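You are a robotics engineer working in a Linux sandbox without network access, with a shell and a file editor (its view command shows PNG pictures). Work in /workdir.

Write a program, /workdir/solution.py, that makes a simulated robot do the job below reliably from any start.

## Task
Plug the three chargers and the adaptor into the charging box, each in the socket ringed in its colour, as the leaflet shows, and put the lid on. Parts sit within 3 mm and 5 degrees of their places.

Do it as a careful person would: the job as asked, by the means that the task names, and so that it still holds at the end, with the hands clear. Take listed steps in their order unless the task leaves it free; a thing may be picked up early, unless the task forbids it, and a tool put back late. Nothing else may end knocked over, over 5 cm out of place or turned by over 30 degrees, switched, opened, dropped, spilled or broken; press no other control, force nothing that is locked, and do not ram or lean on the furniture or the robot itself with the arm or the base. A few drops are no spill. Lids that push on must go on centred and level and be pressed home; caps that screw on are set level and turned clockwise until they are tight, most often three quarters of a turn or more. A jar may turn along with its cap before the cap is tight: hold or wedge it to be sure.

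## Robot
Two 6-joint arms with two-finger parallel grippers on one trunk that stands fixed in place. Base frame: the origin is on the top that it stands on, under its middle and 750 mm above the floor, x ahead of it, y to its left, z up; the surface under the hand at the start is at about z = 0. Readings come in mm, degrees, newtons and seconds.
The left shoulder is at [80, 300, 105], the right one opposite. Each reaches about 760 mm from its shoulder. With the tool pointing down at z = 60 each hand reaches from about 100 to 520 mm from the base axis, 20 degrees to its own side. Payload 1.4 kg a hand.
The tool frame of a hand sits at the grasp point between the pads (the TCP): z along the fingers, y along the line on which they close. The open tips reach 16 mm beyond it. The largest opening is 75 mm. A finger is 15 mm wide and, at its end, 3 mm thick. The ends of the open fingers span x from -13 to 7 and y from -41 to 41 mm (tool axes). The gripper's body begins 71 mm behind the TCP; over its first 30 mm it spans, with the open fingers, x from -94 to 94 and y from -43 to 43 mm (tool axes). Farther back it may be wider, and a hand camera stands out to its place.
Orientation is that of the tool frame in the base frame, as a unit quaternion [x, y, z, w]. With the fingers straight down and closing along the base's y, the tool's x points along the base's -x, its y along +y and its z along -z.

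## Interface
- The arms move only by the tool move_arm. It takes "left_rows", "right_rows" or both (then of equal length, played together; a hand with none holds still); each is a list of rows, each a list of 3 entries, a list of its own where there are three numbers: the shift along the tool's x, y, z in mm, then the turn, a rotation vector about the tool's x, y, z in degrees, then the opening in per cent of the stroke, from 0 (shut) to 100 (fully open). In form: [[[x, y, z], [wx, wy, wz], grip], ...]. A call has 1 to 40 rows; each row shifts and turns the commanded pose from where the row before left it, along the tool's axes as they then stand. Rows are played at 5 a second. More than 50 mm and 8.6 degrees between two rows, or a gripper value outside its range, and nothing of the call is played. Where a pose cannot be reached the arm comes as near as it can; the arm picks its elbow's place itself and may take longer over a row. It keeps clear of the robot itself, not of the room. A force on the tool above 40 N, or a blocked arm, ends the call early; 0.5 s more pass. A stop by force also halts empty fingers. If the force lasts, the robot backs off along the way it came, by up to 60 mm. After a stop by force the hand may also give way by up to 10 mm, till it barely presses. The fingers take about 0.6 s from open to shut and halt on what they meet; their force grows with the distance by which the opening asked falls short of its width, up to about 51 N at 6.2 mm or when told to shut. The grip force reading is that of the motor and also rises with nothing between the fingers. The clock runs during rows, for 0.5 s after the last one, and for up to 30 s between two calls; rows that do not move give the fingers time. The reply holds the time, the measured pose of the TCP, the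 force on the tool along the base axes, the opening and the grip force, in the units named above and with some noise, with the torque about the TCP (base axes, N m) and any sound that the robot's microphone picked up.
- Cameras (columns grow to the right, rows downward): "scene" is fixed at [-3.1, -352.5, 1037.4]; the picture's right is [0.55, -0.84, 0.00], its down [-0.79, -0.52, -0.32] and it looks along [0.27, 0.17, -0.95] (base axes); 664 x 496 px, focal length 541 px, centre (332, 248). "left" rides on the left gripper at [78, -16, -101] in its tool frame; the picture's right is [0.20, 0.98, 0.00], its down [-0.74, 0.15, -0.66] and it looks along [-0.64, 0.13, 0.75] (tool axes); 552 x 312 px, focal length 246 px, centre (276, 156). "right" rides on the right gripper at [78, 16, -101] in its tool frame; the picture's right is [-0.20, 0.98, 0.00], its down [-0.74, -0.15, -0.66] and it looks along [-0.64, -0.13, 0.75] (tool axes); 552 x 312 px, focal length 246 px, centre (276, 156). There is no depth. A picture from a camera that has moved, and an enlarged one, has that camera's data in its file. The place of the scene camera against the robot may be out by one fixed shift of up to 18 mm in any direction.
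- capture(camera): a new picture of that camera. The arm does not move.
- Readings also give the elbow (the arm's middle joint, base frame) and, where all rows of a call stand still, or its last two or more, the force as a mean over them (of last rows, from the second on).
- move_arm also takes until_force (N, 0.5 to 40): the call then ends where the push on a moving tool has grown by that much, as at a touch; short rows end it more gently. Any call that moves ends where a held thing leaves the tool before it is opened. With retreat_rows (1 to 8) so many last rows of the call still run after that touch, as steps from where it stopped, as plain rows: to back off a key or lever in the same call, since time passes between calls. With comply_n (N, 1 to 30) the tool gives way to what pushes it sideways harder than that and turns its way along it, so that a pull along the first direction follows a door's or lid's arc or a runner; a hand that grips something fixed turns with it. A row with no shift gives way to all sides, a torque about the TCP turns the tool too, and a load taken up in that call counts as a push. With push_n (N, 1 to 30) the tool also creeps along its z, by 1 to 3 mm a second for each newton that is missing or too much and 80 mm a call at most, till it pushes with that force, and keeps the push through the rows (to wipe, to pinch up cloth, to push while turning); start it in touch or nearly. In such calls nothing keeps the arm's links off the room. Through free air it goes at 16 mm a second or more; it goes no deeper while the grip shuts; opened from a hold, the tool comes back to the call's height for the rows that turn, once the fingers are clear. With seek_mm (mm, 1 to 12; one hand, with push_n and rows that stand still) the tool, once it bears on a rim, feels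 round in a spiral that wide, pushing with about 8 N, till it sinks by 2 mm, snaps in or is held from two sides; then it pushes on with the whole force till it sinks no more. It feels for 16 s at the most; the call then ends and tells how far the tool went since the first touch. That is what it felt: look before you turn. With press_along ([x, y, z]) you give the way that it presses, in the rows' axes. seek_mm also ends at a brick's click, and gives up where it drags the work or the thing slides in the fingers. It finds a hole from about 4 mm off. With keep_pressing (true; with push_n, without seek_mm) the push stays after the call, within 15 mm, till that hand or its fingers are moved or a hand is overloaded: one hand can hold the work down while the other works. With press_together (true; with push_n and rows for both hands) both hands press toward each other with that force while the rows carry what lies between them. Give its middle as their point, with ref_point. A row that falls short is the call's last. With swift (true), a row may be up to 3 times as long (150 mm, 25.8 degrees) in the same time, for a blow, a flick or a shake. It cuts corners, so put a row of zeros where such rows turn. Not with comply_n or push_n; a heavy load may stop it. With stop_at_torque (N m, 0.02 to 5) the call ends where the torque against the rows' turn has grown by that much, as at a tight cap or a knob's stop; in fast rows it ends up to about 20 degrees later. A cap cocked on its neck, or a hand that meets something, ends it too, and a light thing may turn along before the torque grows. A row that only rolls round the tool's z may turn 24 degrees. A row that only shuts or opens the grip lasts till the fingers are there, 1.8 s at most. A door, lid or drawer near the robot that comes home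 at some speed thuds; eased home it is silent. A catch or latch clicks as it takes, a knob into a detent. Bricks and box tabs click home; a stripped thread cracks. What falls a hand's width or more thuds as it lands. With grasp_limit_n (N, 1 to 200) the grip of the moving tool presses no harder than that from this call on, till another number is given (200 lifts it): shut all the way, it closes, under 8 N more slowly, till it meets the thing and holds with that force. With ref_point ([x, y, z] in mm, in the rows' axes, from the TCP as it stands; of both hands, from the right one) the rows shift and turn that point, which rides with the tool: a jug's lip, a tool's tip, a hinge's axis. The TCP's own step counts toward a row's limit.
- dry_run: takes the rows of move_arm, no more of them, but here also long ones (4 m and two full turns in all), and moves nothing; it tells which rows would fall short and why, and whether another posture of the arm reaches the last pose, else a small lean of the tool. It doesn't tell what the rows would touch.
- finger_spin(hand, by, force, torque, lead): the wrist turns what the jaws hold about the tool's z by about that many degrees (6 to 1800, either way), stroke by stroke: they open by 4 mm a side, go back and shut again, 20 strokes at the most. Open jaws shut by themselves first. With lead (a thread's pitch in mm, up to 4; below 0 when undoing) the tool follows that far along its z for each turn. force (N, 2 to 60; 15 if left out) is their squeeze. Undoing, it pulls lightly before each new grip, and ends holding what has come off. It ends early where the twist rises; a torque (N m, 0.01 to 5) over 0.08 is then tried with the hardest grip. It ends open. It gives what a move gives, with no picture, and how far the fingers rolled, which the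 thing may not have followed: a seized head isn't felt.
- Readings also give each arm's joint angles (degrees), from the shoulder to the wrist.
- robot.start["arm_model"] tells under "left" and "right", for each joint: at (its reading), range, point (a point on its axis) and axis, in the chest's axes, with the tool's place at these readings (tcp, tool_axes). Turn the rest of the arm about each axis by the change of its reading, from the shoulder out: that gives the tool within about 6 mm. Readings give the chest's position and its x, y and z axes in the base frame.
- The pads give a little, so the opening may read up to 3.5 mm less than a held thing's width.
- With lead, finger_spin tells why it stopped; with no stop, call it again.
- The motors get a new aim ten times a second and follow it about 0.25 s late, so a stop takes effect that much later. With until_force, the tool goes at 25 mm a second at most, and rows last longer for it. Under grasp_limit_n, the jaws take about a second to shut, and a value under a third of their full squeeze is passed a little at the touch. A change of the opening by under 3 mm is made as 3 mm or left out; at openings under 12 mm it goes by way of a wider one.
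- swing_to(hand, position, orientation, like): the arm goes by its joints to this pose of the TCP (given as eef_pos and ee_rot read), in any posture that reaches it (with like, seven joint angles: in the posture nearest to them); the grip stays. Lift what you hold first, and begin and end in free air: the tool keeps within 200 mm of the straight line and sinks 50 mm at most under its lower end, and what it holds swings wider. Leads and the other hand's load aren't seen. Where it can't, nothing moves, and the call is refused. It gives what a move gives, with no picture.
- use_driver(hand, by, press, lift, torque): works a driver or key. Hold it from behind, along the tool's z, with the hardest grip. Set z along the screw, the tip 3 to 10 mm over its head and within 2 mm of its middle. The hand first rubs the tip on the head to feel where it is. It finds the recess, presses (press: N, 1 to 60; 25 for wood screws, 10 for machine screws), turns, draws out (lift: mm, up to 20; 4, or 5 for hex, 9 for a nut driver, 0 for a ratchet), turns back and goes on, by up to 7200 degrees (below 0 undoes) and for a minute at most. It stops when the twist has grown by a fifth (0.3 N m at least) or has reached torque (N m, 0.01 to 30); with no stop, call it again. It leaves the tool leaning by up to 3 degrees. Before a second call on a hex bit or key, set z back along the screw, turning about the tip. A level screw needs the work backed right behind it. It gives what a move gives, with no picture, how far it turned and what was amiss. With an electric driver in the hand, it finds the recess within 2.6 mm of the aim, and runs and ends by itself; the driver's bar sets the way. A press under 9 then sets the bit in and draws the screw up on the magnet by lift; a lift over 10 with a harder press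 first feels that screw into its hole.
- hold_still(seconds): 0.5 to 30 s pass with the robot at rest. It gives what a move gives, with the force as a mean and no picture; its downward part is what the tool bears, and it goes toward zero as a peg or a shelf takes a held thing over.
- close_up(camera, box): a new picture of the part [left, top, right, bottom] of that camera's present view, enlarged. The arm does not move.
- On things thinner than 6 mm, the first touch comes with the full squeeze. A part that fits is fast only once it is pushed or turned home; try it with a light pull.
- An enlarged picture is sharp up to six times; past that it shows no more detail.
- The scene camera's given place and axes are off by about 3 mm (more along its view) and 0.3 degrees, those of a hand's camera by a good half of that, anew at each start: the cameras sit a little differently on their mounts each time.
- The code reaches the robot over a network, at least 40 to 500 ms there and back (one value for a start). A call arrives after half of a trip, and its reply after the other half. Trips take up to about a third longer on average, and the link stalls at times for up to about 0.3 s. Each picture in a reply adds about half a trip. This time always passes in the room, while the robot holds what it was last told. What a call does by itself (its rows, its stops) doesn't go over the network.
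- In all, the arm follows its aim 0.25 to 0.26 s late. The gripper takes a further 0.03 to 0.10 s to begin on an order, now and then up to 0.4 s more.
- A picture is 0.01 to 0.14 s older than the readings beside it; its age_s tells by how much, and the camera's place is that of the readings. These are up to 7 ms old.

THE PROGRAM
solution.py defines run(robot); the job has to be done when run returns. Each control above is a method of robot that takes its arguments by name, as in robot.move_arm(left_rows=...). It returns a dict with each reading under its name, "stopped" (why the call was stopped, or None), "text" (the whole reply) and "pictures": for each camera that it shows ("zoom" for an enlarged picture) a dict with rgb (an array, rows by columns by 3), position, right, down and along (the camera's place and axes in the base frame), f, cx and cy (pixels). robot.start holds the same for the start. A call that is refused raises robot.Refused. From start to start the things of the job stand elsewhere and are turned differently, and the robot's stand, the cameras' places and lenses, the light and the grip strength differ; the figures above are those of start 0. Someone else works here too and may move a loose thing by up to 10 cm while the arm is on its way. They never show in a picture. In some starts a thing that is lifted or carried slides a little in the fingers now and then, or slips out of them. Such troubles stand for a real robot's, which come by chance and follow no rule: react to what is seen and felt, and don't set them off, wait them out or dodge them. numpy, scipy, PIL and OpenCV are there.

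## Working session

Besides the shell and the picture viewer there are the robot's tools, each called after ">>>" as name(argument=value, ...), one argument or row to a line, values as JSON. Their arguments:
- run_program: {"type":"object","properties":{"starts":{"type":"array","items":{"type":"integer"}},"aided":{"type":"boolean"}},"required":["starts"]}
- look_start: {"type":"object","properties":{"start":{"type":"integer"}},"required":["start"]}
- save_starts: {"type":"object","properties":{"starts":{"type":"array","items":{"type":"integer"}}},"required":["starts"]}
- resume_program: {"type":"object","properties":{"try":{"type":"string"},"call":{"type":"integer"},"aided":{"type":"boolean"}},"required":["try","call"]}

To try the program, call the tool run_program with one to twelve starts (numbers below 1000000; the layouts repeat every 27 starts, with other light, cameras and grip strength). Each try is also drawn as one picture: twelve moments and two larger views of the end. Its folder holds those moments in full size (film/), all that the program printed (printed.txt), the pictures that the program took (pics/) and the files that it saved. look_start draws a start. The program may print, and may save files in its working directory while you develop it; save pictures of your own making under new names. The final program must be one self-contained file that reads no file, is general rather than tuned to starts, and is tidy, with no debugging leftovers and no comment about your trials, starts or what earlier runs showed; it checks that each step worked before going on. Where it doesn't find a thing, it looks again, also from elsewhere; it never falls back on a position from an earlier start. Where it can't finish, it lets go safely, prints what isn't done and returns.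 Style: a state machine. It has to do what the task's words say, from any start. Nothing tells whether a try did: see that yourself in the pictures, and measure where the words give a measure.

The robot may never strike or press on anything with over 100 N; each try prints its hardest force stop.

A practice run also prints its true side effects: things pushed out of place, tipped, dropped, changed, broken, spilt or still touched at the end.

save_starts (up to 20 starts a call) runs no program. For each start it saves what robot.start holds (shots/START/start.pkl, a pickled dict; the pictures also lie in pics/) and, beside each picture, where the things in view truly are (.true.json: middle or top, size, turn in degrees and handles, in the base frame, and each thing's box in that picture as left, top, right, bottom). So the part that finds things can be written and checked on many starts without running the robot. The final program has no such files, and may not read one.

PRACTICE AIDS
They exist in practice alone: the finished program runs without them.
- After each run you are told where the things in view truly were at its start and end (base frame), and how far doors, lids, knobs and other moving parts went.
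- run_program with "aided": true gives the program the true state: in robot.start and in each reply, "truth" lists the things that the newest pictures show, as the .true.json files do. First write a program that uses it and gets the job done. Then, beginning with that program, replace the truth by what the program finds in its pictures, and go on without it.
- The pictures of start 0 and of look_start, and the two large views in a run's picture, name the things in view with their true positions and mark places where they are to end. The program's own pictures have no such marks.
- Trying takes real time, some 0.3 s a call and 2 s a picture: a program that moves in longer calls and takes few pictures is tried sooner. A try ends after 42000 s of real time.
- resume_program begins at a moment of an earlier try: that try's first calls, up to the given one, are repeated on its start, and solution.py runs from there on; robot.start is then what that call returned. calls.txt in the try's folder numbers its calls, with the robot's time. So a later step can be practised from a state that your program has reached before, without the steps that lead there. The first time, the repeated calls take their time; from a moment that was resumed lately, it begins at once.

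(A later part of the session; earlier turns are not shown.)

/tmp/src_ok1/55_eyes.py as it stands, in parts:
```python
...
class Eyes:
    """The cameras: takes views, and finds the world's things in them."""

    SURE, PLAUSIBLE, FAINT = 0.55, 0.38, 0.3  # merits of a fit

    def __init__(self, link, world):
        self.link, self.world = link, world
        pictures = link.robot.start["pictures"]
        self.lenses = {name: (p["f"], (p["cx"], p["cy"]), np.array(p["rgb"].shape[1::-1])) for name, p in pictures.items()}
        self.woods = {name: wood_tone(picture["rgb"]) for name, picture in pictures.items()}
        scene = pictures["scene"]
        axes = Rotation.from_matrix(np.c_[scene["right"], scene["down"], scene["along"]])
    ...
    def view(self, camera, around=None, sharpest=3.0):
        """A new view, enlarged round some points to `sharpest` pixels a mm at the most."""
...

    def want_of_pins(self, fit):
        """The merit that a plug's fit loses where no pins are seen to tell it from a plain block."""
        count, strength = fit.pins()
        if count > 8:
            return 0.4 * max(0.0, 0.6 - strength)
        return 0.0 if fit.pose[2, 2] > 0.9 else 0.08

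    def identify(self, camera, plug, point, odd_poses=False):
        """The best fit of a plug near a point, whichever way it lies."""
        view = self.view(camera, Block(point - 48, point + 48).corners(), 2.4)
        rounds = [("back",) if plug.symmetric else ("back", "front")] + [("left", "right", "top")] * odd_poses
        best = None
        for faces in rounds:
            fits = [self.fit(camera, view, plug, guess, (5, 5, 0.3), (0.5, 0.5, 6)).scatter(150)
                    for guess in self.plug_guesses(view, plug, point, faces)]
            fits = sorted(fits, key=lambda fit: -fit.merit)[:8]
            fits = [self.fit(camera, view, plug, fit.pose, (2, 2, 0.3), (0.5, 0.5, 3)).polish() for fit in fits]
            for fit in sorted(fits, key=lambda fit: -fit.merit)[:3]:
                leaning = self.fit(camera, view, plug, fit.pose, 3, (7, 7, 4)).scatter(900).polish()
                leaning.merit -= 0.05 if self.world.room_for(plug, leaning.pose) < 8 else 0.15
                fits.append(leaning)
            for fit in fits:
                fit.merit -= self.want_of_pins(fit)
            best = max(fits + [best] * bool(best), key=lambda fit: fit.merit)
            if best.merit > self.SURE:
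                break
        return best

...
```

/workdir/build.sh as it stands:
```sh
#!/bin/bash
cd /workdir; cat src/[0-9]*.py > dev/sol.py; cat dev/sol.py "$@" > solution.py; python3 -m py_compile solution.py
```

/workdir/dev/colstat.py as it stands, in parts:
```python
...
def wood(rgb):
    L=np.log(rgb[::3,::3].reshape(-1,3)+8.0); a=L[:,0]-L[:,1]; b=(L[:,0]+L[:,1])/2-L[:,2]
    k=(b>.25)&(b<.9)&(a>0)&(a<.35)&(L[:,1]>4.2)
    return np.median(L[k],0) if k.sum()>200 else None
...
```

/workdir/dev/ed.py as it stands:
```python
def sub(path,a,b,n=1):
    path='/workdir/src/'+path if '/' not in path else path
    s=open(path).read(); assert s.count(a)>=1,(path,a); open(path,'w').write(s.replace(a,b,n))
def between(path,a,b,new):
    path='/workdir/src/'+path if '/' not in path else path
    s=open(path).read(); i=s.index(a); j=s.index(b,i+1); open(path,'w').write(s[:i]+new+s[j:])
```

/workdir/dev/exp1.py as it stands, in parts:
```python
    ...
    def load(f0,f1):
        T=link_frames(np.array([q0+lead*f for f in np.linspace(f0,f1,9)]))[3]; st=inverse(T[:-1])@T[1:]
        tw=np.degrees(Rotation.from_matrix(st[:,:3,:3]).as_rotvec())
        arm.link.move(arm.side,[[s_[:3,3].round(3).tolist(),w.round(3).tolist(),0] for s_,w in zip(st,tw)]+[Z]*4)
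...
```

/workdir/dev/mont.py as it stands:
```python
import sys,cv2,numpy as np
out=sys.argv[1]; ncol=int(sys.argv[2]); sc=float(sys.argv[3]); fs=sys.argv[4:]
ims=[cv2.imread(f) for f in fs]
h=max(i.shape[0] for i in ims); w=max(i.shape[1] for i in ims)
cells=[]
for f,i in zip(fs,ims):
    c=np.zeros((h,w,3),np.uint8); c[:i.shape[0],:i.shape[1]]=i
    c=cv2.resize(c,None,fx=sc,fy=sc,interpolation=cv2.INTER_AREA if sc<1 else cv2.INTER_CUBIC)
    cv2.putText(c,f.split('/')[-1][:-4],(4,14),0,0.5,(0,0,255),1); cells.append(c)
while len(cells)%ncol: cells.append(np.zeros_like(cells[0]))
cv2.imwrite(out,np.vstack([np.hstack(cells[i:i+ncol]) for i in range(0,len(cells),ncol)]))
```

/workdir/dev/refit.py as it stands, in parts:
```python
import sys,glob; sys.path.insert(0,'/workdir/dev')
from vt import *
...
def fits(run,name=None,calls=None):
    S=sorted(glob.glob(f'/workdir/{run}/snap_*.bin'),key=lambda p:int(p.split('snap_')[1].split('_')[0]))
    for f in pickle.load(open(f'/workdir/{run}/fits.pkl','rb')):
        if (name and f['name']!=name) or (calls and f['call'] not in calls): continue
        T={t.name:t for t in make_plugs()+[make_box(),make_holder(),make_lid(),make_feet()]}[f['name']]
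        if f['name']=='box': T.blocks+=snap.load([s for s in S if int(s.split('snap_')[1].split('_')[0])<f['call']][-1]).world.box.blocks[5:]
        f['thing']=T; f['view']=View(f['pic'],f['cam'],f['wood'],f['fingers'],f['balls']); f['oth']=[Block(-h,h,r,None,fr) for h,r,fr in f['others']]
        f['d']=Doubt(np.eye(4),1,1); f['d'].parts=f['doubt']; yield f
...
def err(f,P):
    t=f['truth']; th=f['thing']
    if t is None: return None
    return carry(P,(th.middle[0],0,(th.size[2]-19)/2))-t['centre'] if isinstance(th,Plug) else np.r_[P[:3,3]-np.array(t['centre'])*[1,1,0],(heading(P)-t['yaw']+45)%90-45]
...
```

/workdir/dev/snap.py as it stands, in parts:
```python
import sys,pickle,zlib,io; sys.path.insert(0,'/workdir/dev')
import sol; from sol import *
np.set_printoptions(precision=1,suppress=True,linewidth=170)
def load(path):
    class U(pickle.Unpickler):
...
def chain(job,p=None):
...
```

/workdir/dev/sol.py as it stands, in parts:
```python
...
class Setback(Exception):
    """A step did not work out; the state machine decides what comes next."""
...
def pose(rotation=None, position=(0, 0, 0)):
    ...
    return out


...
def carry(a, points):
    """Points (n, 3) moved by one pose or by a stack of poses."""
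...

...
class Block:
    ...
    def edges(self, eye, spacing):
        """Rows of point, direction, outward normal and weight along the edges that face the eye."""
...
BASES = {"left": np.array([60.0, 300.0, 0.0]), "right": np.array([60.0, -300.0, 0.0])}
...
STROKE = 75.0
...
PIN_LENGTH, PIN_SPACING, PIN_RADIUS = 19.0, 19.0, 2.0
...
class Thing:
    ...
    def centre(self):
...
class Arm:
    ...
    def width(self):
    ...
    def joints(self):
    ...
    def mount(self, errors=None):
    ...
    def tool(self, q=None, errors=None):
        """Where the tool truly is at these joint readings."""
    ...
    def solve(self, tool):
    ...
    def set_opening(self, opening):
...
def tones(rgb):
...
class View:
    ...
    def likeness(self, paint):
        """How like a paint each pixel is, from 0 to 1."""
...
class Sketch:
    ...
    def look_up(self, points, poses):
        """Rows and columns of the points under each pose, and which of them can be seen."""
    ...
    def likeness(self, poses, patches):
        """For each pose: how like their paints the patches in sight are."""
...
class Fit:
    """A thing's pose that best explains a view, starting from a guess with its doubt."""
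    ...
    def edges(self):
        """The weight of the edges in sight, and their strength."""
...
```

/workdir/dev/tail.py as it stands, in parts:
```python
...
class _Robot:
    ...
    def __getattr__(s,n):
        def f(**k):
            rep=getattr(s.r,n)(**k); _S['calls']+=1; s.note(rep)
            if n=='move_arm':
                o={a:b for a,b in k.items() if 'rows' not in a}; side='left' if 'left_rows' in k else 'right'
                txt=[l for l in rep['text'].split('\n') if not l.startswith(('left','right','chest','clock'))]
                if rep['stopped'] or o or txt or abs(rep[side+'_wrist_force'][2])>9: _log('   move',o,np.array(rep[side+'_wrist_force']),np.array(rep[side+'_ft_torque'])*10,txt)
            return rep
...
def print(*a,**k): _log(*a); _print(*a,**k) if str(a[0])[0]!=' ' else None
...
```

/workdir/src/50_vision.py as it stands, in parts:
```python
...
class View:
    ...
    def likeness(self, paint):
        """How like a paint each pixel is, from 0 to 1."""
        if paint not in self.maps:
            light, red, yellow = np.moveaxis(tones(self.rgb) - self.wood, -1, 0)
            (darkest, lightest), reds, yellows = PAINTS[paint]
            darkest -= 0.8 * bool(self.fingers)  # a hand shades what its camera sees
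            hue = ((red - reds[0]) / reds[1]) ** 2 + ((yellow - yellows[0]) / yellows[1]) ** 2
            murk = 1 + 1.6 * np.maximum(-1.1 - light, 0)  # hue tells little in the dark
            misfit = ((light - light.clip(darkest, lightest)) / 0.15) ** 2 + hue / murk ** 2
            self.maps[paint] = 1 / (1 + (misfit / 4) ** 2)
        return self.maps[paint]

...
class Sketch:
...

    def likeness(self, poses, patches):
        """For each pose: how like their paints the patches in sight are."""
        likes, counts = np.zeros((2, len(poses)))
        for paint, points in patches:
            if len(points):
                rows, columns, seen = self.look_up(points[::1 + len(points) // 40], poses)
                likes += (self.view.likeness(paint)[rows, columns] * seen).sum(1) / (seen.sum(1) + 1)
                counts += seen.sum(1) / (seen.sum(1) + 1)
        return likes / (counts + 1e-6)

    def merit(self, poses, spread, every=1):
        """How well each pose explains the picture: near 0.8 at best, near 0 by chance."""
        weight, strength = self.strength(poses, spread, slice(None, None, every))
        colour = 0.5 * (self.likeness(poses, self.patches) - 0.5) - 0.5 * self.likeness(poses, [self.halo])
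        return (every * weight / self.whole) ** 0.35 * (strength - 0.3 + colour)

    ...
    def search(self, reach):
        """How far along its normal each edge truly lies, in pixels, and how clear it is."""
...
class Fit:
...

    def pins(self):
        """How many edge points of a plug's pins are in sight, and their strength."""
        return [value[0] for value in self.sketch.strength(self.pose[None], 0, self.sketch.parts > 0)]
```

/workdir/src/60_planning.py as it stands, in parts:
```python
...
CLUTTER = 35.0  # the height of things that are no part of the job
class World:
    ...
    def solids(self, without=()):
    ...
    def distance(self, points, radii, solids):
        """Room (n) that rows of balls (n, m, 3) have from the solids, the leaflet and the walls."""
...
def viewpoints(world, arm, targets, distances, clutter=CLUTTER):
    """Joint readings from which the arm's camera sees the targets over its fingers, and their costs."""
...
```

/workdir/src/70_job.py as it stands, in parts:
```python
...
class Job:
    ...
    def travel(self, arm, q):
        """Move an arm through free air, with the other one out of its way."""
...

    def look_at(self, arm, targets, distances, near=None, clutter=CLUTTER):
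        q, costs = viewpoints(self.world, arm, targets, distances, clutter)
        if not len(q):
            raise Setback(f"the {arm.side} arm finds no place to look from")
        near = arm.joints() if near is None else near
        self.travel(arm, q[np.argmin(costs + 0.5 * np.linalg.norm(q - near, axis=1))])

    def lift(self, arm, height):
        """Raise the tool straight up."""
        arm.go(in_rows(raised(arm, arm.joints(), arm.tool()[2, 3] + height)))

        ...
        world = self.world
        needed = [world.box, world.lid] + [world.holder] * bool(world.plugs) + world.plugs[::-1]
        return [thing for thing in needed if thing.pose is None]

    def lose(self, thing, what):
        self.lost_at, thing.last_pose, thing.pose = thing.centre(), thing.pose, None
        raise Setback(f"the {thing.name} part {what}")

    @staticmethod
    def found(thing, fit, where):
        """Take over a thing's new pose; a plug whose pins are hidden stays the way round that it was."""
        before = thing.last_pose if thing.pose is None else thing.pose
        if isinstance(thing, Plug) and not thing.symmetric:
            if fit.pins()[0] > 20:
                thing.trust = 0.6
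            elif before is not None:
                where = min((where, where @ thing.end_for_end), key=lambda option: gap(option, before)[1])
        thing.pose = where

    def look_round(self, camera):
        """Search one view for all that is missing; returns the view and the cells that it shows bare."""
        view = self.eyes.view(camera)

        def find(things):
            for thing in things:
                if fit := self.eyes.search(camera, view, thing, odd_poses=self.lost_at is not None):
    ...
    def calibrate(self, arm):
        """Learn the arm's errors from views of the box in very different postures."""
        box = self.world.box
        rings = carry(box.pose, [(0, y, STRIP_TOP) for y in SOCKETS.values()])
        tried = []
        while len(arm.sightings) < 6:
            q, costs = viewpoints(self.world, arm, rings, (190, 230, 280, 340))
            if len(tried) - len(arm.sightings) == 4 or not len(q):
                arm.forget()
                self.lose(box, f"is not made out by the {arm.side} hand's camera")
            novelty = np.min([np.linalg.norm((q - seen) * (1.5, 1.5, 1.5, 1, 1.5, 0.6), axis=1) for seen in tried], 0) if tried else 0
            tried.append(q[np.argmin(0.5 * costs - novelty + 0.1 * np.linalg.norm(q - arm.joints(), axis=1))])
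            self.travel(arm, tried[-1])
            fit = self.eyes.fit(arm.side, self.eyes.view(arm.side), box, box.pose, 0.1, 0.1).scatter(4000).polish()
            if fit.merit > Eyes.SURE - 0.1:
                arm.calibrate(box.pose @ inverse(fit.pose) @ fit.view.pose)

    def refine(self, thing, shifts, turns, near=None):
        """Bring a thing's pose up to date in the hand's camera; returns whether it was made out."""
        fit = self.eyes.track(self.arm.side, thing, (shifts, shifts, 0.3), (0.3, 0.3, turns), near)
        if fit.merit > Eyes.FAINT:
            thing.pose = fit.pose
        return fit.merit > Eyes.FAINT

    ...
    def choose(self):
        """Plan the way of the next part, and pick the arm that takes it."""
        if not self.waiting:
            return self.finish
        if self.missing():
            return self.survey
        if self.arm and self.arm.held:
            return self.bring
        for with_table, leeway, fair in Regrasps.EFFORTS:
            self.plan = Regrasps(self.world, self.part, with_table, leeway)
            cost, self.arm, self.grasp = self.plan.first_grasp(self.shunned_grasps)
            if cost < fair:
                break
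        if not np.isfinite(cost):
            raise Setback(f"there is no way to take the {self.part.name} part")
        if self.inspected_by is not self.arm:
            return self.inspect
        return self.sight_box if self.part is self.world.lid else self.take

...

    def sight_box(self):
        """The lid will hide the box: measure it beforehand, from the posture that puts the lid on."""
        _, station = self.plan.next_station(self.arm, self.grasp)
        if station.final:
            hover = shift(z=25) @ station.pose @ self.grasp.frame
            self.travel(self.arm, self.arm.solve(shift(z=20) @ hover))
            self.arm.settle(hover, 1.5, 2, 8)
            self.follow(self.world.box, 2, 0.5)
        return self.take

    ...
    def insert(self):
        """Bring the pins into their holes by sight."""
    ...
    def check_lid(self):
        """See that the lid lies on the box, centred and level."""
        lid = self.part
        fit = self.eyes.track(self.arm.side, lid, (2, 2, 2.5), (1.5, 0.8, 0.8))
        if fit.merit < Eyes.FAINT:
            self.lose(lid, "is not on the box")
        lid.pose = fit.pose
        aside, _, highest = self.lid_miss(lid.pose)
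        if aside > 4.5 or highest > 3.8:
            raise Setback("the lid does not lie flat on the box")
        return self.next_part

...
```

View /workdir/view/m.png

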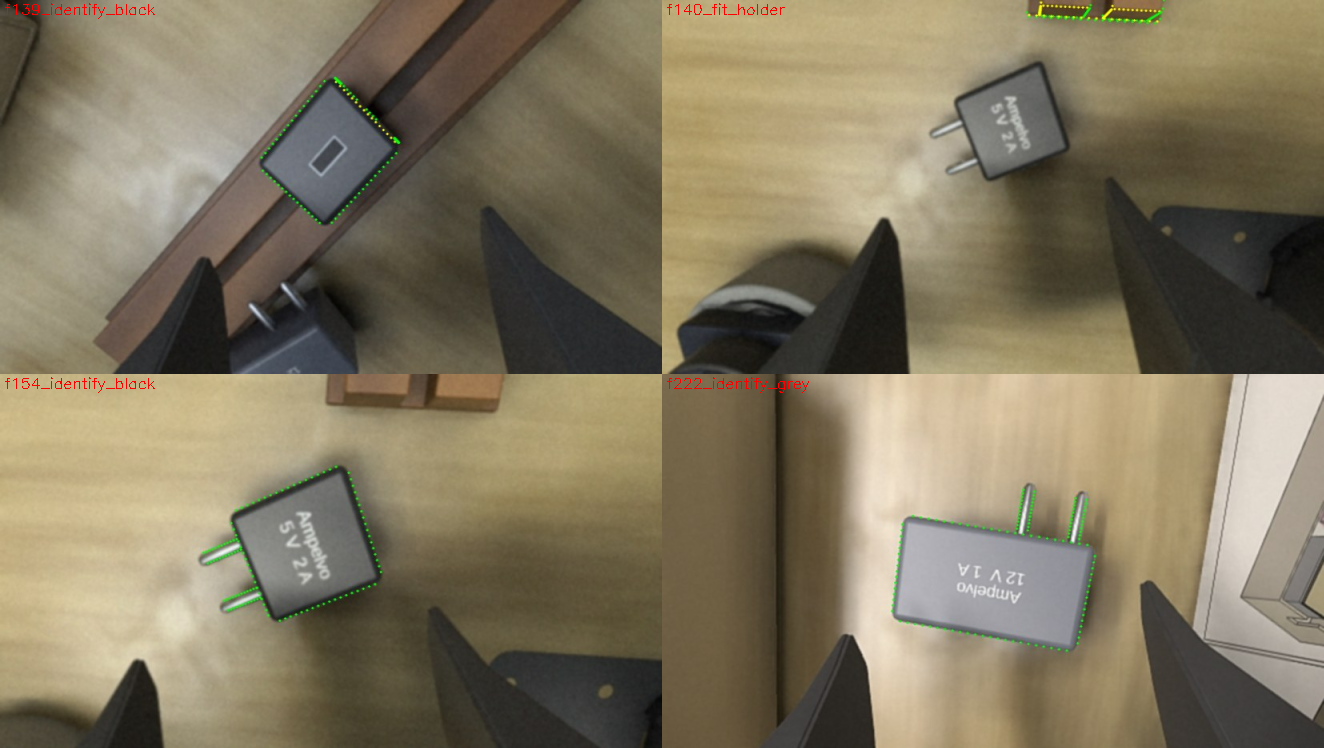

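```bash
cd /workdir && ./build.sh dev/tail.py && cat > dev/col.py <<'EOF'
from refit import *
import os
rows=[]
for run in sys.argv[1:]:
    if not os.path.exists(f'/workdir/{run}/fits.pkl'): continue
    try: L=list(fits(run))
    except Exception as e: print(run,'ERR',e); continue
    for f in L:
        th=f['thing']
        if not len(f['fingers']) or f['truth'] is None: continue
        e=err(f,f['pose'])
        if np.linalg.norm(e[:2])>10: continue
        g=Fit(f['view'],th,f['pose'],f['d'],f['oth'],f['held'])
        if g.edges()[1]<0.6: continue
        v=f['view']; T=tones(v.rgb)-f['wood']
        for paint,pts in g.sketch.patches:
            if not len(pts): continue
            r,c,seen=g.sketch.look_up(pts,f['pose'][None]); k=seen[0]>0.5
            if k.sum()<4: continue
            t=np.median(T[r[0][k],c[0][k]],0); li=v.likeness(paint)[r[0][k],c[0][k]].mean()
            rows.append((run[5:],f['call'],f['tag'],th.name,paint,*t,v.wood[0]-f['wood'][0],li,*f['wood']))
pickle.dump(rows,open('/tmp/col.pkl','wb'))
EOF
cd dev && time python3 col.py runs/022_start1 runs/026_start0 runs/026_start3 runs/026_start4 runs/026_start5 && python3 - <<'EOF'
import pickle,numpy as np,collections
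np.set_printoptions(precision=2,suppress=True,linewidth=170)
R=pickle.load(open('/tmp/col.pkl','rb'))
G=collections.defaultdict(list)
for r in R: G[(r[3],r[4],r[0])].append(r[5:])
for k in sorted(G):
    a=np.array(G[k]); print(k,len(a),'light',np.percentile(a[:,0]-a[:,3],[0,50,100]),'r',np.percentile(a[:,1],[0,50,100]),'y',np.percentile(a[:,2],[0,50,100]),'li',np.percentile(a[:,4],[0,50]))
EOF
```

```text
('black', 'black', '026_start0') 9 light [-1.39 -0.78  0.18] r [-0.14 -0.13 -0.05] y [-0.46 -0.41 -0.2 ] li [0.38 0.94]
('black', 'black', '026_start3') 24 light [-1.39 -1.13  0.06] r [-0.13 -0.12 -0.04] y [-0.43 -0.38 -0.17] li [0.6  0.93]
('black', 'black', '026_start4') 8 light [0.12 0.13 0.14] r [-0.11 -0.11 -0.11] y [-0.39 -0.39 -0.39] li [0.4  0.41]
('black', 'black', '026_start5') 14 light [-1.56 -1.23 -0.15] r [-0.12 -0.11 -0.08] y [-0.4  -0.36 -0.25] li [0.84 0.98]
('blue', 'blue', '026_start0') 11 light [-0.86 -0.63  0.25] r [-0.5  -0.44 -0.33] y [-1.06 -1.01 -0.84] li [0.86 0.9 ]
('blue', 'blue', '026_start3') 22 light [-1.07 -0.63  0.25] r [-0.44 -0.32 -0.26] y [-1.   -0.85 -0.73] li [0.75 0.84]
('blue', 'blue', '026_start4') 22 light [-1.13 -0.68  0.12] r [-0.5  -0.34 -0.24] y [-1.05 -0.86 -0.71] li [0.6  0.89]
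('blue', 'blue', '026_start5') 11 light [-1.18 -0.91 -0.15] r [-0.42 -0.28 -0.24] y [-0.96 -0.75 -0.7 ] li [0.7  0.79]
('box', 'black', '022_start1') 2 light [-0.84 -0.82 -0.8 ] r [-0.14 -0.14 -0.14] y [-0.45 -0.44 -0.44] li [0.83 0.91]
('box', 'black', '026_start0') 11 light [-1.13 -0.9  -0.39] r [-0.16 -0.15 -0.13] y [-0.46 -0.44 -0.41] li [0.95 0.98]
('box', 'black', '026_start3') 25 light [-1.23 -0.82 -0.15] r [-0.15 -0.13 -0.11] y [-0.44 -0.4  -0.35] li [0.86 0.99]
('box', 'black', '026_start4') 16 light [-1.12 -0.66 -0.05] r [-0.19 -0.12 -0.1 ] y [-0.42 -0.39 -0.36] li [0.82 1.  ]
('box', 'black', '026_start5') 25 light [-1.32 -0.94 -0.4 ] r [-0.14 -0.12 -0.11] y [-0.44 -0.41 -0.37] li [0.99 1.  ]
('box', 'blue', '026_start0') 10 light [-0.34 -0.23  0.02] r [-0.59 -0.5  -0.36] y [-1.16 -1.04 -0.87] li [0.9  0.96]
('box', 'blue', '026_start3') 29 light [-0.94 -0.47  0.18] r [-0.57 -0.35 -0.15] y [-1.12 -0.86 -0.48] li [0.28 0.91]
('box', 'blue', '026_start4') 15 light [-0.54 -0.21  0.22] r [-0.58 -0.4  -0.18] y [-1.13 -0.89 -0.56] li [0.4  0.94]
('box', 'blue', '026_start5') 35 light [-1.01 -0.62 -0.04] r [-0.58 -0.37 -0.16] y [-1.14 -0.88 -0.47] li [0.34 0.93]
('box', 'grey', '022_start1') 2 light [-0.34 -0.22 -0.1 ] r [-0.15 -0.15 -0.14] y [-0.46 -0.46 -0.46] li [0.9  0.95]
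('box', 'grey', '026_start0') 5 light [-0.51 -0.15  0.03] r [-0.16 -0.14 -0.14] y [-0.46 -0.45 -0.43] li [0.99 1.  ]
('box', 'grey', '026_start3') 25 light [-0.6  -0.14  0.09] r [-0.16 -0.15 -0.13] y [-0.47 -0.46 -0.41] li [0.83 1.  ]
('box', 'grey', '026_start4') 10 light [-0.69 -0.02  0.17] r [-0.17 -0.13 -0.12] y [-0.47 -0.43 -0.41] li [0.87 0.99]
('box', 'grey', '026_start5') 19 light [-0.58 -0.12  0.07] r [-0.16 -0.14 -0.13] y [-0.47 -0.45 -0.43] li [0.99 1.  ]
('box', 'pink', '022_start1') 2 light [-0.27 -0.01  0.25] r [0.23 0.23 0.24] y [-0.32 -0.32 -0.32] li [0.9  0.92]
('box', 'pink', '026_start0') 11 light [-0.13  0.22  0.34] r [0.11 0.22 0.27] y [-0.37 -0.34 -0.33] li [0.81 0.99]
('box', 'pink', '026_start3') 30 light [-0.2   0.17  0.4 ] r [-0.03  0.25  0.28] y [-0.4  -0.32 -0.31] li [0.22 0.96]
('box', 'pink', '026_start4') 14 light [-0.14  0.28  0.39] r [-0.06  0.04  0.23] y [-0.42 -0.38 -0.33] li [0.15 0.54]
('box', 'pink', '026_start5') 22 light [-0.13  0.23  0.37] r [-0.03  0.23  0.28] y [-0.4  -0.32 -0.31] li [0.21 1.  ]
('box', 'white', '022_start1') 3 light [-0.52  0.16  0.17] r [-0.13 -0.12 -0.11] y [-0.42 -0.37 -0.36] li [0.67 0.83]
('box', 'white', '026_start0') 11 light [0.06 0.23 0.44] r [-0.12 -0.12 -0.11] y [-0.38 -0.37 -0.35] li [0.83 0.86]
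('box', 'white', '026_start3') 35 light [-0.08  0.18  0.46] r [-0.13 -0.11 -0.11] y [-0.4  -0.36 -0.35] li [0.75 0.89]
('box', 'white', '026_start4') 16 light [0.01 0.27 0.43] r [-0.12 -0.11 -0.08] y [-0.42 -0.37 -0.36] li [0.84 0.88]
('box', 'white', '026_start5') 27 light [-0.15  0.21  0.44] r [-0.13 -0.11 -0.11] y [-0.39 -0.36 -0.34] li [0.75 0.89]
('grey', 'grey', '022_start1') 13 light [-1.18 -0.83  0.18] r [-0.16 -0.15 -0.14] y [-0.48 -0.46 -0.45] li [0.82 0.92]
('grey', 'grey', '026_start3') 19 light [-1.   -0.65  0.28] r [-0.16 -0.14 -0.11] y [-0.48 -0.45 -0.37] li [0.6  0.93]
('grey', 'grey', '026_start5') 15 light [-0.79 -0.1   0.53] r [-0.14 -0.13 -0.04] y [-0.45 -0.42 -0.19] li [0.11 0.74]
('holder', 'brown', '022_start1') 2 light [-0.08 -0.02  0.04] r [0.09 0.11 0.13] y [-0.09 -0.06 -0.03] li [0.66 0.74]
('holder', 'brown', '026_start0') 10 light [-0.24 -0.11  0.04] r [0.09 0.11 0.14] y [-0.12 -0.08 -0.01] li [0.52 0.74]
('holder', 'brown', '026_start3') 26 light [-0.59 -0.33  0.21] r [0.1  0.14 0.18] y [-0.07  0.01  0.11] li [0.67 0.81]
('holder', 'brown', '026_start4') 6 light [-0.54 -0.28 -0.13] r [0.12 0.13 0.18] y [-0.04 -0.02  0.13] li [0.74 0.83]
('holder', 'brown', '026_start5') 10 light [-0.51 -0.32  0.2 ] r [0.1  0.11 0.18] y [-0.1  -0.06  0.08] li [0.63 0.73]
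('lid', 'brown', '022_start1') 9 light [-0.71 -0.57  0.17] r [0.07 0.11 0.12] y [-0.02  0.1   0.1 ] li [0.5  0.87]
('lid', 'brown', '026_start3') 10 light [-0.64 -0.55 -0.05] r [0.11 0.12 0.12] y [0.09 0.1  0.1 ] li [0.85 0.89]
('lid', 'pale', '022_start1') 9 light [0.14 0.16 0.41] r [-0.1  -0.08 -0.07] y [-0.25 -0.23 -0.22] li [0.76 0.92]
('lid', 'pale', '026_start3') 10 light [0.14 0.16 0.25] r [-0.08 -0.07 -0.07] y [-0.22 -0.22 -0.22] li [0.96 0.99]
('pink', 'pink', '026_start3') 28 light [-0.72 -0.22  0.62] r [0.17 0.27 0.31] y [-0.33 -0.31 -0.19] li [0.77 0.93]
('pink', 'pink', '026_start5') 10 light [-0.59 -0.28  0.32] r [0.23 0.28 0.3 ] y [-0.32 -0.3  -0.18] li [0.88 0.94]
real	0m20.763s
user	0m17.520s
sys	0m3.282s
```

```bash
cd /workdir && cat dev/ed.py dev/around.sh dev/log.sh; dev/around.sh 026_start3 14 1 8 | cut -c1-220; dev/log.sh 026_start3 '==' | cut -c1-130
```

```text
def sub(path,a,b,n=1):
    path='/workdir/src/'+path if '/' not in path else path
    s=open(path).read(); assert s.count(a)>=1,(path,a); open(path,'w').write(s.replace(a,b,n))
def between(path,a,b,new):
    path='/workdir/src/'+path if '/' not in path else path
    s=open(path).read(); i=s.index(a); j=s.index(b,i+1); open(path,'w').write(s[:i]+new+s[j:])
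#!/bin/bash
# usage: dev/around.sh run [lines before] [nth setback count] -> log lines before the first setbacks
cd /workdir; W=${W:-175} dev/log.sh runs/$1 | egrep -v '== (choose|withdraw|next_part|bring)| settle | cal ' | grep -m${3:-1} -B${2:-12} -A${4:-0} 'SETBACK'
#!/bin/bash
# usage: dev/log.sh [run dir or ''] [egrep pattern]
cd /workdir; R=${1:-$(ls -d runs/* | tail -1)}; egrep "${2:-.}" $R/log.txt | tr -s ' ' | cut -c1-${W:-210}
[217] move {} [-0.5 -2.9 0.6] [ 0.5 -0.4 0.5] ['stops so far: 1, the hardest at 40 N']
[218] fit pink m0.49 sh0.78 st0.76 li0.84 ha0.18 pin12/0.33 moved [-1.9 -2.3 1.2] [ 0. 0.1 -0.3] err [-1.6 -2.9 -0.2]
[219] move {} [-0.2 -1.9 -0.1] [ 0.2 -0.3 0.2] ['stops so far: 1, the hardest at 40 N']
[220] move {} [-0.8 -0.5 -1.2] [ 0. -0.4 0. ] ['stops so far: 1, the hardest at 40 N']
[221] move {} [ 0.8 0.4 -0.7] [0.2 0. 0.3] ['stops so far: 1, the hardest at 40 N']
[222] move {'until_force': 14} [1.1 1.1 0.6] [ 0.3 0.1 -0.6] ['stops so far: 1, the hardest at 40 N']
[223] fit pink m0.44 sh0.71 st0.75 li0.78 ha0.18 pin2/0.00 moved [0.4 1. 0.9] [0. 0. 0.] err [-1.1 -1.9 0.7]
[224] move {} [-1.2 -0.5 0.6] [0. 0.2 0.3] ['stops so far: 1, the hardest at 40 N']
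[225] move {} [ 0.3 1. -0.1] [ 0.2 -0.1 0.3] ['stops so far: 1, the hardest at 40 N']
[226] move {} [-0.5 -1.4 1.6] [-0.3 0.2 -0.1] ['stops so far: 1, the hardest at 40 N']
[227] move {} [-0.8 -0.5 -2.3] [-0.7 -0.3 -0.4] ['stops so far: 1, the hardest at 40 N']
[228] held pink m0.54 sh0.67 st0.78 li0.78 ha0.00 pin0/0.00 moved [-0. 0.1 -1. ] [ 0.5 -1.3 -0.2] err [-2.5 -2.9 -0.1] true [126.0, 23.0, 44.0] 90
[228] held pink m0.58 sh0.67 st0.84 li0.77 ha0.00 pin0/0.00 moved [ 0.2 0.3 -1.2] [ 1.1 -2.9 -0.1] err [-2.3 -2.7 0. ] true [126.0, 23.0, 44.0] 90
[228] == set_down table [ 139. -100. 14.] tilt -13 q[-81. 31. -4. 60. 13. -81.] t=446 real=459
[228] !! SETBACK no free way for the left arm
[229] move {} [ 0.8 -0.1 -0.7] [-0.1 -0.2 0. ] ['stops so far: 1, the hardest at 40 N']
[230] move {} [ 0.1 -0.2 -1.7] [0.1 0. 0.1] ['stops so far: 1, the hardest at 40 N']
[231] held pink m0.60 sh0.56 st0.86 li0.85 ha0.00 pin0/0.00 moved [ 0. 0.4 -0. ] [ 0.5 -1.2 -0. ] err [-1.1 -1.4 0.2] true [126.0, 22.0, 122.0] 90
[232] move {} [-0.6 -0.1 -1.4] [-0.1 -0.1 0.1] ['stops so far: 1, the hardest at 40 N']
[233] move {} [ 0.3 -0.5 -0.6] [ 0.2 -0.3 -0.1] ['stops so far: 1, the hardest at 40 N']
[233] == set_down table [116. 70. 14.] tilt -15 q[-79. -9. 46. 44. 11. -49.] t=457 real=475
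[234] move {} [ 0. -0.2 0. ] [ 0.4 -0.5 -0.4] ['stops so far: 1, the hardest at 40 N']
```

```bash
cd /workdir && dev/log.sh runs/026_start3 '==' | egrep -v 'choose|bring|next' | cut -c1-130; python3 dev/mont.py view/m.png 1 1 runs/026_start3/film/$(ls runs/026_start3/film | head -1); ls runs/026_start3/film runs/026_start3 | grep -v '^f[0-9]\|snap'
```

```text
[0] == begin t=0 real=0
[1] == survey t=0 real=1
[16] == inspect t=6 real=42
[31] == take blue left w34 tilt -11 q[-26. 36. -10. 55. 5. -24.] t=64 real=81
[40] == set_down table [400. 57. 13.] tilt -13 q[-38. 35. -9. 56. -10. 52.] t=82 real=99
[48] == inspect t=101 real=118
[64] == take blue right w34 tilt -44 q[ 37. 29. 11. 18. 29. -32.] t=151 real=155
[78] == set_down holder [ 320. -156. 27.] tilt 46 q[-3. 13. 41. 42. 47. 89.] t=171 real=172
[88] == inspect t=192 real=193
[93] == take blue left w34 tilt -24 q[-58. 48. -39. 59. -12. 29.] t=206 real=205
[102] == insert socket [271. 168. 34.] tilt -23 q[-36. -14. 41. 45. 13. -34.] t=222 real=218
[115] == push_home t=239 real=239
[123] == check_plug t=252 real=255
[124] == inspect t=252 real=259
[128] == take black right w40 tilt -1 q[ -6. -12. 50. 53. -0. 79.] t=266 real=273
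[139] == set_down table [ 330. -242. 17.] tilt -1 q[ 14. 10. 28. 53. 1. -43.] t=285 real=290
[149] == inspect t=306 real=310
[152] == take black right w40 tilt -49 q[-13. -7. 54. 27. 47. -63.] t=312 real=318
[163] == set_down holder [ 274. -156. 29.] tilt 41 q[-0. -1. 50. 43. 42. 93.] t=331 real=333
[176] == inspect t=353 real=357
[181] == take black left w40 tilt -19 q[-64. 50. -41. 65. -9. 24.] t=368 real=368
[191] == insert socket [273. 115. 35.] tilt -20 q[-43. -3. 32. 47. 13. -42.] t=384 real=381
[204] == push_home t=401 real=404
[211] == check_plug t=414 real=419
[212] == inspect t=414 real=425
[215] == take pink left w36 tilt -12 q[-76. 8. 29. 51. -12. 80.] t=425 real=439
[228] == set_down table [ 139. -100. 14.] tilt -13 q[-81. 31. -4. 60. 13. -81.] t=446 real=459
[228] == withdraw t=446 real=460
[233] == set_down table [116. 70. 14.] tilt -15 q[-79. -9. 46. 44. 11. -49.] t=457 real=475
[243] == inspect t=478 real=496
[249] == inspect t=493 real=518
[253] == take pink right w36 tilt -4 q[ 79. 21. 13. 57. 4. -68.] t=516 real=537
[266] == set_down table [ 320. -241. 14.] tilt -4 q[ 1. 4. 35. 53. -3. 94.] t=536 real=556
[277] == inspect t=562 real=583
[280] == take pink right w36 tilt 36 q[-20. 19. 34. 54. 35. 69.] t=568 real=589
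[291] == set_down holder [ 319. -156. 28.] tilt -54 q[ 6. 3. 38. 42. 54. -76.] t=581 real=600
[302] == inspect t=608 real=629
[306] == take pink right w36 tilt -13 q[ 28. 7. 22. 57. 12. -57.] t=616 real=640
[317] == insert socket [272. 62. 34.] tilt -14 q[ 58. 32. -14. 66. -11. 60.] t=632 real=653
[334] == push_home t=655 real=683
[343] == check_plug t=671 real=705
[344] == inspect t=671 real=706
[348] == take grey right w66 tilt 37 q[-14. -0. 57. 60. 29. 49.] t=680 real=715
[360] == set_down holder [ 259. -155. 27.] tilt -53 q[ 8. -7. 48. 41. 53. -73.] t=696 real=728
[372] == inspect t=725 real=760
[377] == take grey left w40 tilt -26 q[-69. 49. -40. 71. 24. -67.] t=738 real=771
[391] == insert socket [271. 13. 34.] tilt -27 q[-50. 9. 19. 42. -17. 36.] t=758 real=785
[412] == push_home t=785 real=822
[419] == check_plug t=798 real=837
[420] == inspect t=798 real=838
[423] == sight_box t=804 real=842
[427] == take lid left w12.0 tilt -4 q[ 7. -4. 40. 51. 0. -6.] t=811 real=848
[439] == cover rim [270. 78. 76.] tilt -4 q[-50. 12. 5. 70. -3. 40.] t=828 real=860
[456] == check_lid t=862 real=905
[457] == finish t=862 real=906
[458] == report t=868 real=909
runs/026_start3:
calls.txt
film
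film.png
fits.pkl
log.txt
pics
printed.txt
solution.py

runs/026_start3/film:
00_0s.png
01_12s.png
02_64s.png
03_90s.png
04_151s.png
05_190s.png
06_273s.png
07_348s.png
08_490s.png
09_608s.png
10_787s.png
11_868s.png
```

View /workdir/view/m.png

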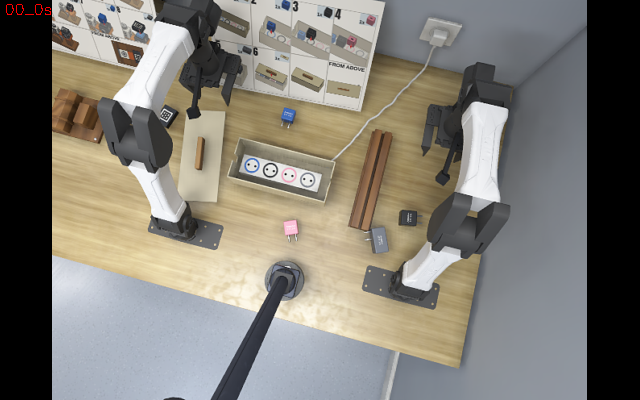

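```bash
cd /workdir
python3 - <<'EOF'
import sys; sys.path.insert(0,'/workdir/dev')
from ed import *
sub('50_vision.py','''            darkest -= 0.8 * bool(self.fingers)  # a hand shades what its camera sees
''','''            if self.fingers:  # a hand shades what its camera sees, and sees the lamp's gleam on it
                darkest, lightest = darkest - 0.8, lightest + 0.55
''')
sub('50_vision.py','''    def likeness(self, poses, patches):
        """For each pose: how like their paints the patches in sight are."""''','''    def likeness(self, poses, patches, unseen=0.0):
        """For each pose: how like their paints the patches in sight are."""''')
sub('50_vision.py','return likes / (counts + 1e-6)','return (likes + 0.01 * unseen) / (counts + 0.01)')
sub('50_vision.py','self.likeness(poses, self.patches) - 0.5','self.likeness(poses, self.patches, 0.5) - 0.5')
sub('50_vision.py','''    def pins(self):''','''    def made_out(self):
        """Whether a thing that was expected near here shows, if only in part."""
        weight, strength = self.edges()
        return self.merit > 0.3 or (weight > 25 and strength > 0.7)

    def pins(self):''')
between('55_eyes.py','    def want_of_pins','    def identify','''    @staticmethod
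    def want_of_proof(fit):
        """The merit that a plug's fit loses where too little is seen to tell it from a plain block."""
        count, strength = fit.pins()
        hidden = max(0.0, 0.45 - fit.edges()[0] / fit.sketch.whole)
        if count > 8:
            return hidden + 0.4 * max(0.0, 0.6 - strength)
        return hidden + (0.0 if fit.pose[2, 2] > 0.9 else 0.08)

''')
sub('55_eyes.py','self.want_of_pins(fit)','self.want_of_proof(fit)')
sub('55_eyes.py','SURE, PLAUSIBLE, FAINT = 0.55, 0.38, 0.3  # merits of a fit','SURE, LIKELY, PLAUSIBLE = 0.55, 0.46, 0.38  # merits of a fit')
sub('70_job.py','if fit.merit > Eyes.SURE - 0.1:','if fit.merit > Eyes.LIKELY:')
sub('70_job.py','''        if fit.merit > Eyes.FAINT:
            thing.pose = fit.pose
        return fit.merit > Eyes.FAINT''','''        if fit.made_out():
            thing.pose = fit.pose
        return fit.made_out()''')
sub('70_job.py','''        if fit.merit > Eyes.FAINT:
            arm.in_hand''','''        if fit.made_out():
            arm.in_hand''')
sub('70_job.py','if fit.merit < Eyes.FAINT:','if not fit.made_out():')
between('70_job.py','    def look_at','    def lift','''    def look_at(self, arm, targets, distances, near=None, clutter=CLUTTER, anew=False):
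        """Bring the hand's camera over some points; anew, it keeps away from where it is."""
        q, costs = viewpoints(self.world, arm, targets, distances, clutter)
        if not len(q):
            raise Setback(f"the {arm.side} arm finds no place to look from")
        costs += 0.5 * np.linalg.norm(q - (arm.joints() if near is None else near), axis=1)
        eyes = (arm.tool(q) @ arm.mount() - arm.tool() @ arm.mount())[:, :3, 3]
        self.travel(arm, q[np.argmin(costs + 5 * anew * (np.linalg.norm(eyes, axis=1) < 90))])

''')
between('70_job.py','        if not np.isfinite(cost):\n            raise Setback(f"there is no way to take','    def sight_box','''        if not np.isfinite(cost) and self.inspected_by:
            self.part.not_at.append(self.part.centre())
            self.lose(self.part, "cannot be taken where it lies")
        if not np.isfinite(cost):
            self.arm = min(self.arms.values(), key=lambda arm: np.linalg.norm(self.part.centre() - BASES[arm.side]))
            self.grasp = None
        if self.inspected_by is not self.arm:
            return self.inspect
        return self.sight_box if self.part is self.world.lid else self.take

    def inspect(self):
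        """Look at the part from close by, from a second place if the first tells too little."""
        arm, part = self.arm, self.part
        self.calibrate(arm)
        arm.set_opening(STROKE)
        near = self.grasp and arm.solve(part.pose @ self.grasp.frame)
        for anew in (False, True):
            if (self.inspect_lid if part is self.world.lid else self.inspect_plug)(near, anew):
                self.inspected_by = arm
                return self.choose
        part.not_at.append(part.centre())
        self.lose(part, "is not where it was")

    def inspect_lid(self, near, anew):
        self.look_at(self.arm, self.part.solids()[1].corners()[1::2], (240, 290), near, anew=anew)
        return self.refine(self.part, 6, 2)

    def inspect_plug(self, near, anew):
        arm, plug, holder = self.arm, self.part, self.world.holder
        corners = plug.solids()[0].corners()
        tips = carry(plug.pose, [(s * PIN_SPACING / 2, 0, 3 - PIN_LENGTH) for s in (-1, 1)])
        self.look_at(arm, np.vstack([corners[np.argsort(corners[:, 2])[4:]], tips]), (160, 190, 230), near, 10, anew)
        if min(block.distance(plug.centre()) for block in holder.solids()) < 70:
            self.refine(holder, 5, 1.5, plug.centre())
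        fit = self.eyes.identify(arm.side, plug, plug.centre(), odd_poses=True)
        if fit.merit < Eyes.LIKELY:
            fit = self.eyes.search(arm.side, self.eyes.view(arm.side), plug, odd_poses=True)
        if fit is None or fit.merit < Eyes.LIKELY:
            return False
        self.found(plug, fit, fit.pose)
        return True

''')
EOF
grep -n "self.grasp\b" src/70_job.py | head -40; grep -n "FAINT" src/*.py dev/*.py
```

```text
15:        self.arm = self.grasp = self.station = self.seat = self.plan = self.inspected_by = None
63:        arm.set_opening(self.grasp.opening(spare))
198:            cost, self.arm, self.grasp = self.plan.first_grasp(self.shunned_grasps)
206:            self.grasp = None
216:        near = self.grasp and arm.solve(part.pose @ self.grasp.frame)
245:        _, station = self.plan.next_station(self.arm, self.grasp)
247:            hover = shift(z=25) @ station.pose @ self.grasp.frame
254:        arm, part, grasp = self.arm, self.part, self.grasp
283:        if arm.width() < self.grasp.width - 7:
311:        grasp = Grasp(inverse(self.arm.in_hand), self.grasp.width)
439:        arm.set_opening(self.grasp.opening(4.5))
519:                arm.set_opening(max(arm.width(), self.grasp.width) + 9)
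dev/sol.py:927:    SURE, PLAUSIBLE, FAINT = 0.55, 0.38, 0.3  # merits of a fit
dev/sol.py:1596:        if fit.merit > Eyes.FAINT:
dev/sol.py:1598:        return fit.merit > Eyes.FAINT
dev/sol.py:1700:        if fit.merit > Eyes.FAINT:
dev/sol.py:1891:        if fit.merit < Eyes.FAINT:
```

```bash
cd /workdir && python3 - <<'EOF'
import sys; sys.path.insert(0,'/workdir/dev')
from ed import *
sub('70_job.py','arm.set_opening(max(arm.width(), self.grasp.width) + 9)','arm.set_opening(arm.width() + 9)')
sub('/workdir/dev/tail.py',"if not l.startswith(('left','right','chest','clock'))","if not l.startswith(('left','right','chest','clock','stops so far'))")
EOF
./build.sh dev/tail.py; head -30 dev/t4.py | cut -c1-200; cd dev; python3 refit.py runs/026_start0 black 139 142;  python3 refit.py runs/026_start4 holder 140; python3 refit.py runs/026_start5 grey 222 225
```

```text
from t2 import *
def make_stand():
    return Thing("stand",[Block((x-36,y-100,0),(x+36,y+100,4),0.5) for x,y,_ in BASES.values()],3.0)
ims=[];res=[]
for s in map(int,sys.argv[1:]):
    st=pickle.load(open(f'/workdir/shots/{s}/start.pkl','rb')); link=SL(st); w=World({a:Arm(link,a) for a in BASES}); eyes=Eyes(link,w)
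    tw=World({}); set_world(tw,load_truth(s)); v=eyes.view('scene')
    stand=make_stand()
    f=Fit(v,stand,np.eye(4),Doubt(shift(60),(10,10,10),0.3)).scatter(3000).polish()
    b=Fit(v,tw.box,tw.box.pose,Doubt(tw.box.pose,(10,10,10),0.3)).scatter(3000).polish()
    e=(inverse(f.pose)@b.pose)[:3,3]; eye=carry(inverse(f.pose),v.eye); e=eye+(e-eye)*eye[2]/(eye[2]-e[2])
    print(s,f'{f.merit:.2f} {b.merit:.2f}',f.pose[:3,3],'box raw',b.pose[:3,3]-tw.box.pose[:3,3],'corrected',e-tw.box.pose[:3,3],'cam',v.eye.round())
    ims.append(draw(f))
mont(ims[:4],2,700,420)
139 old [-1.6 -1.1 -0.4] new [-1.6 -1.1 -0.4] m0.55 [103.4, 0.89]
142 old [-1.8 -1.4  0.3] new [-1.4 -1.3  0.8] m0.58 [108.4, 0.91]
140 old [-1.4  1.4  1.4  0.1] new [-1.4  1.4  1.4  0.1] m0.23 [96.0, 0.69]
222 old [0.2 1.2 0.2] new [0.2 1.2 0.2] m0.74 [126.0, 0.9]
225 old [0.7 0.9 0.6] new [0.3 1.  0. ] m0.73 [126.0, 0.9]
```

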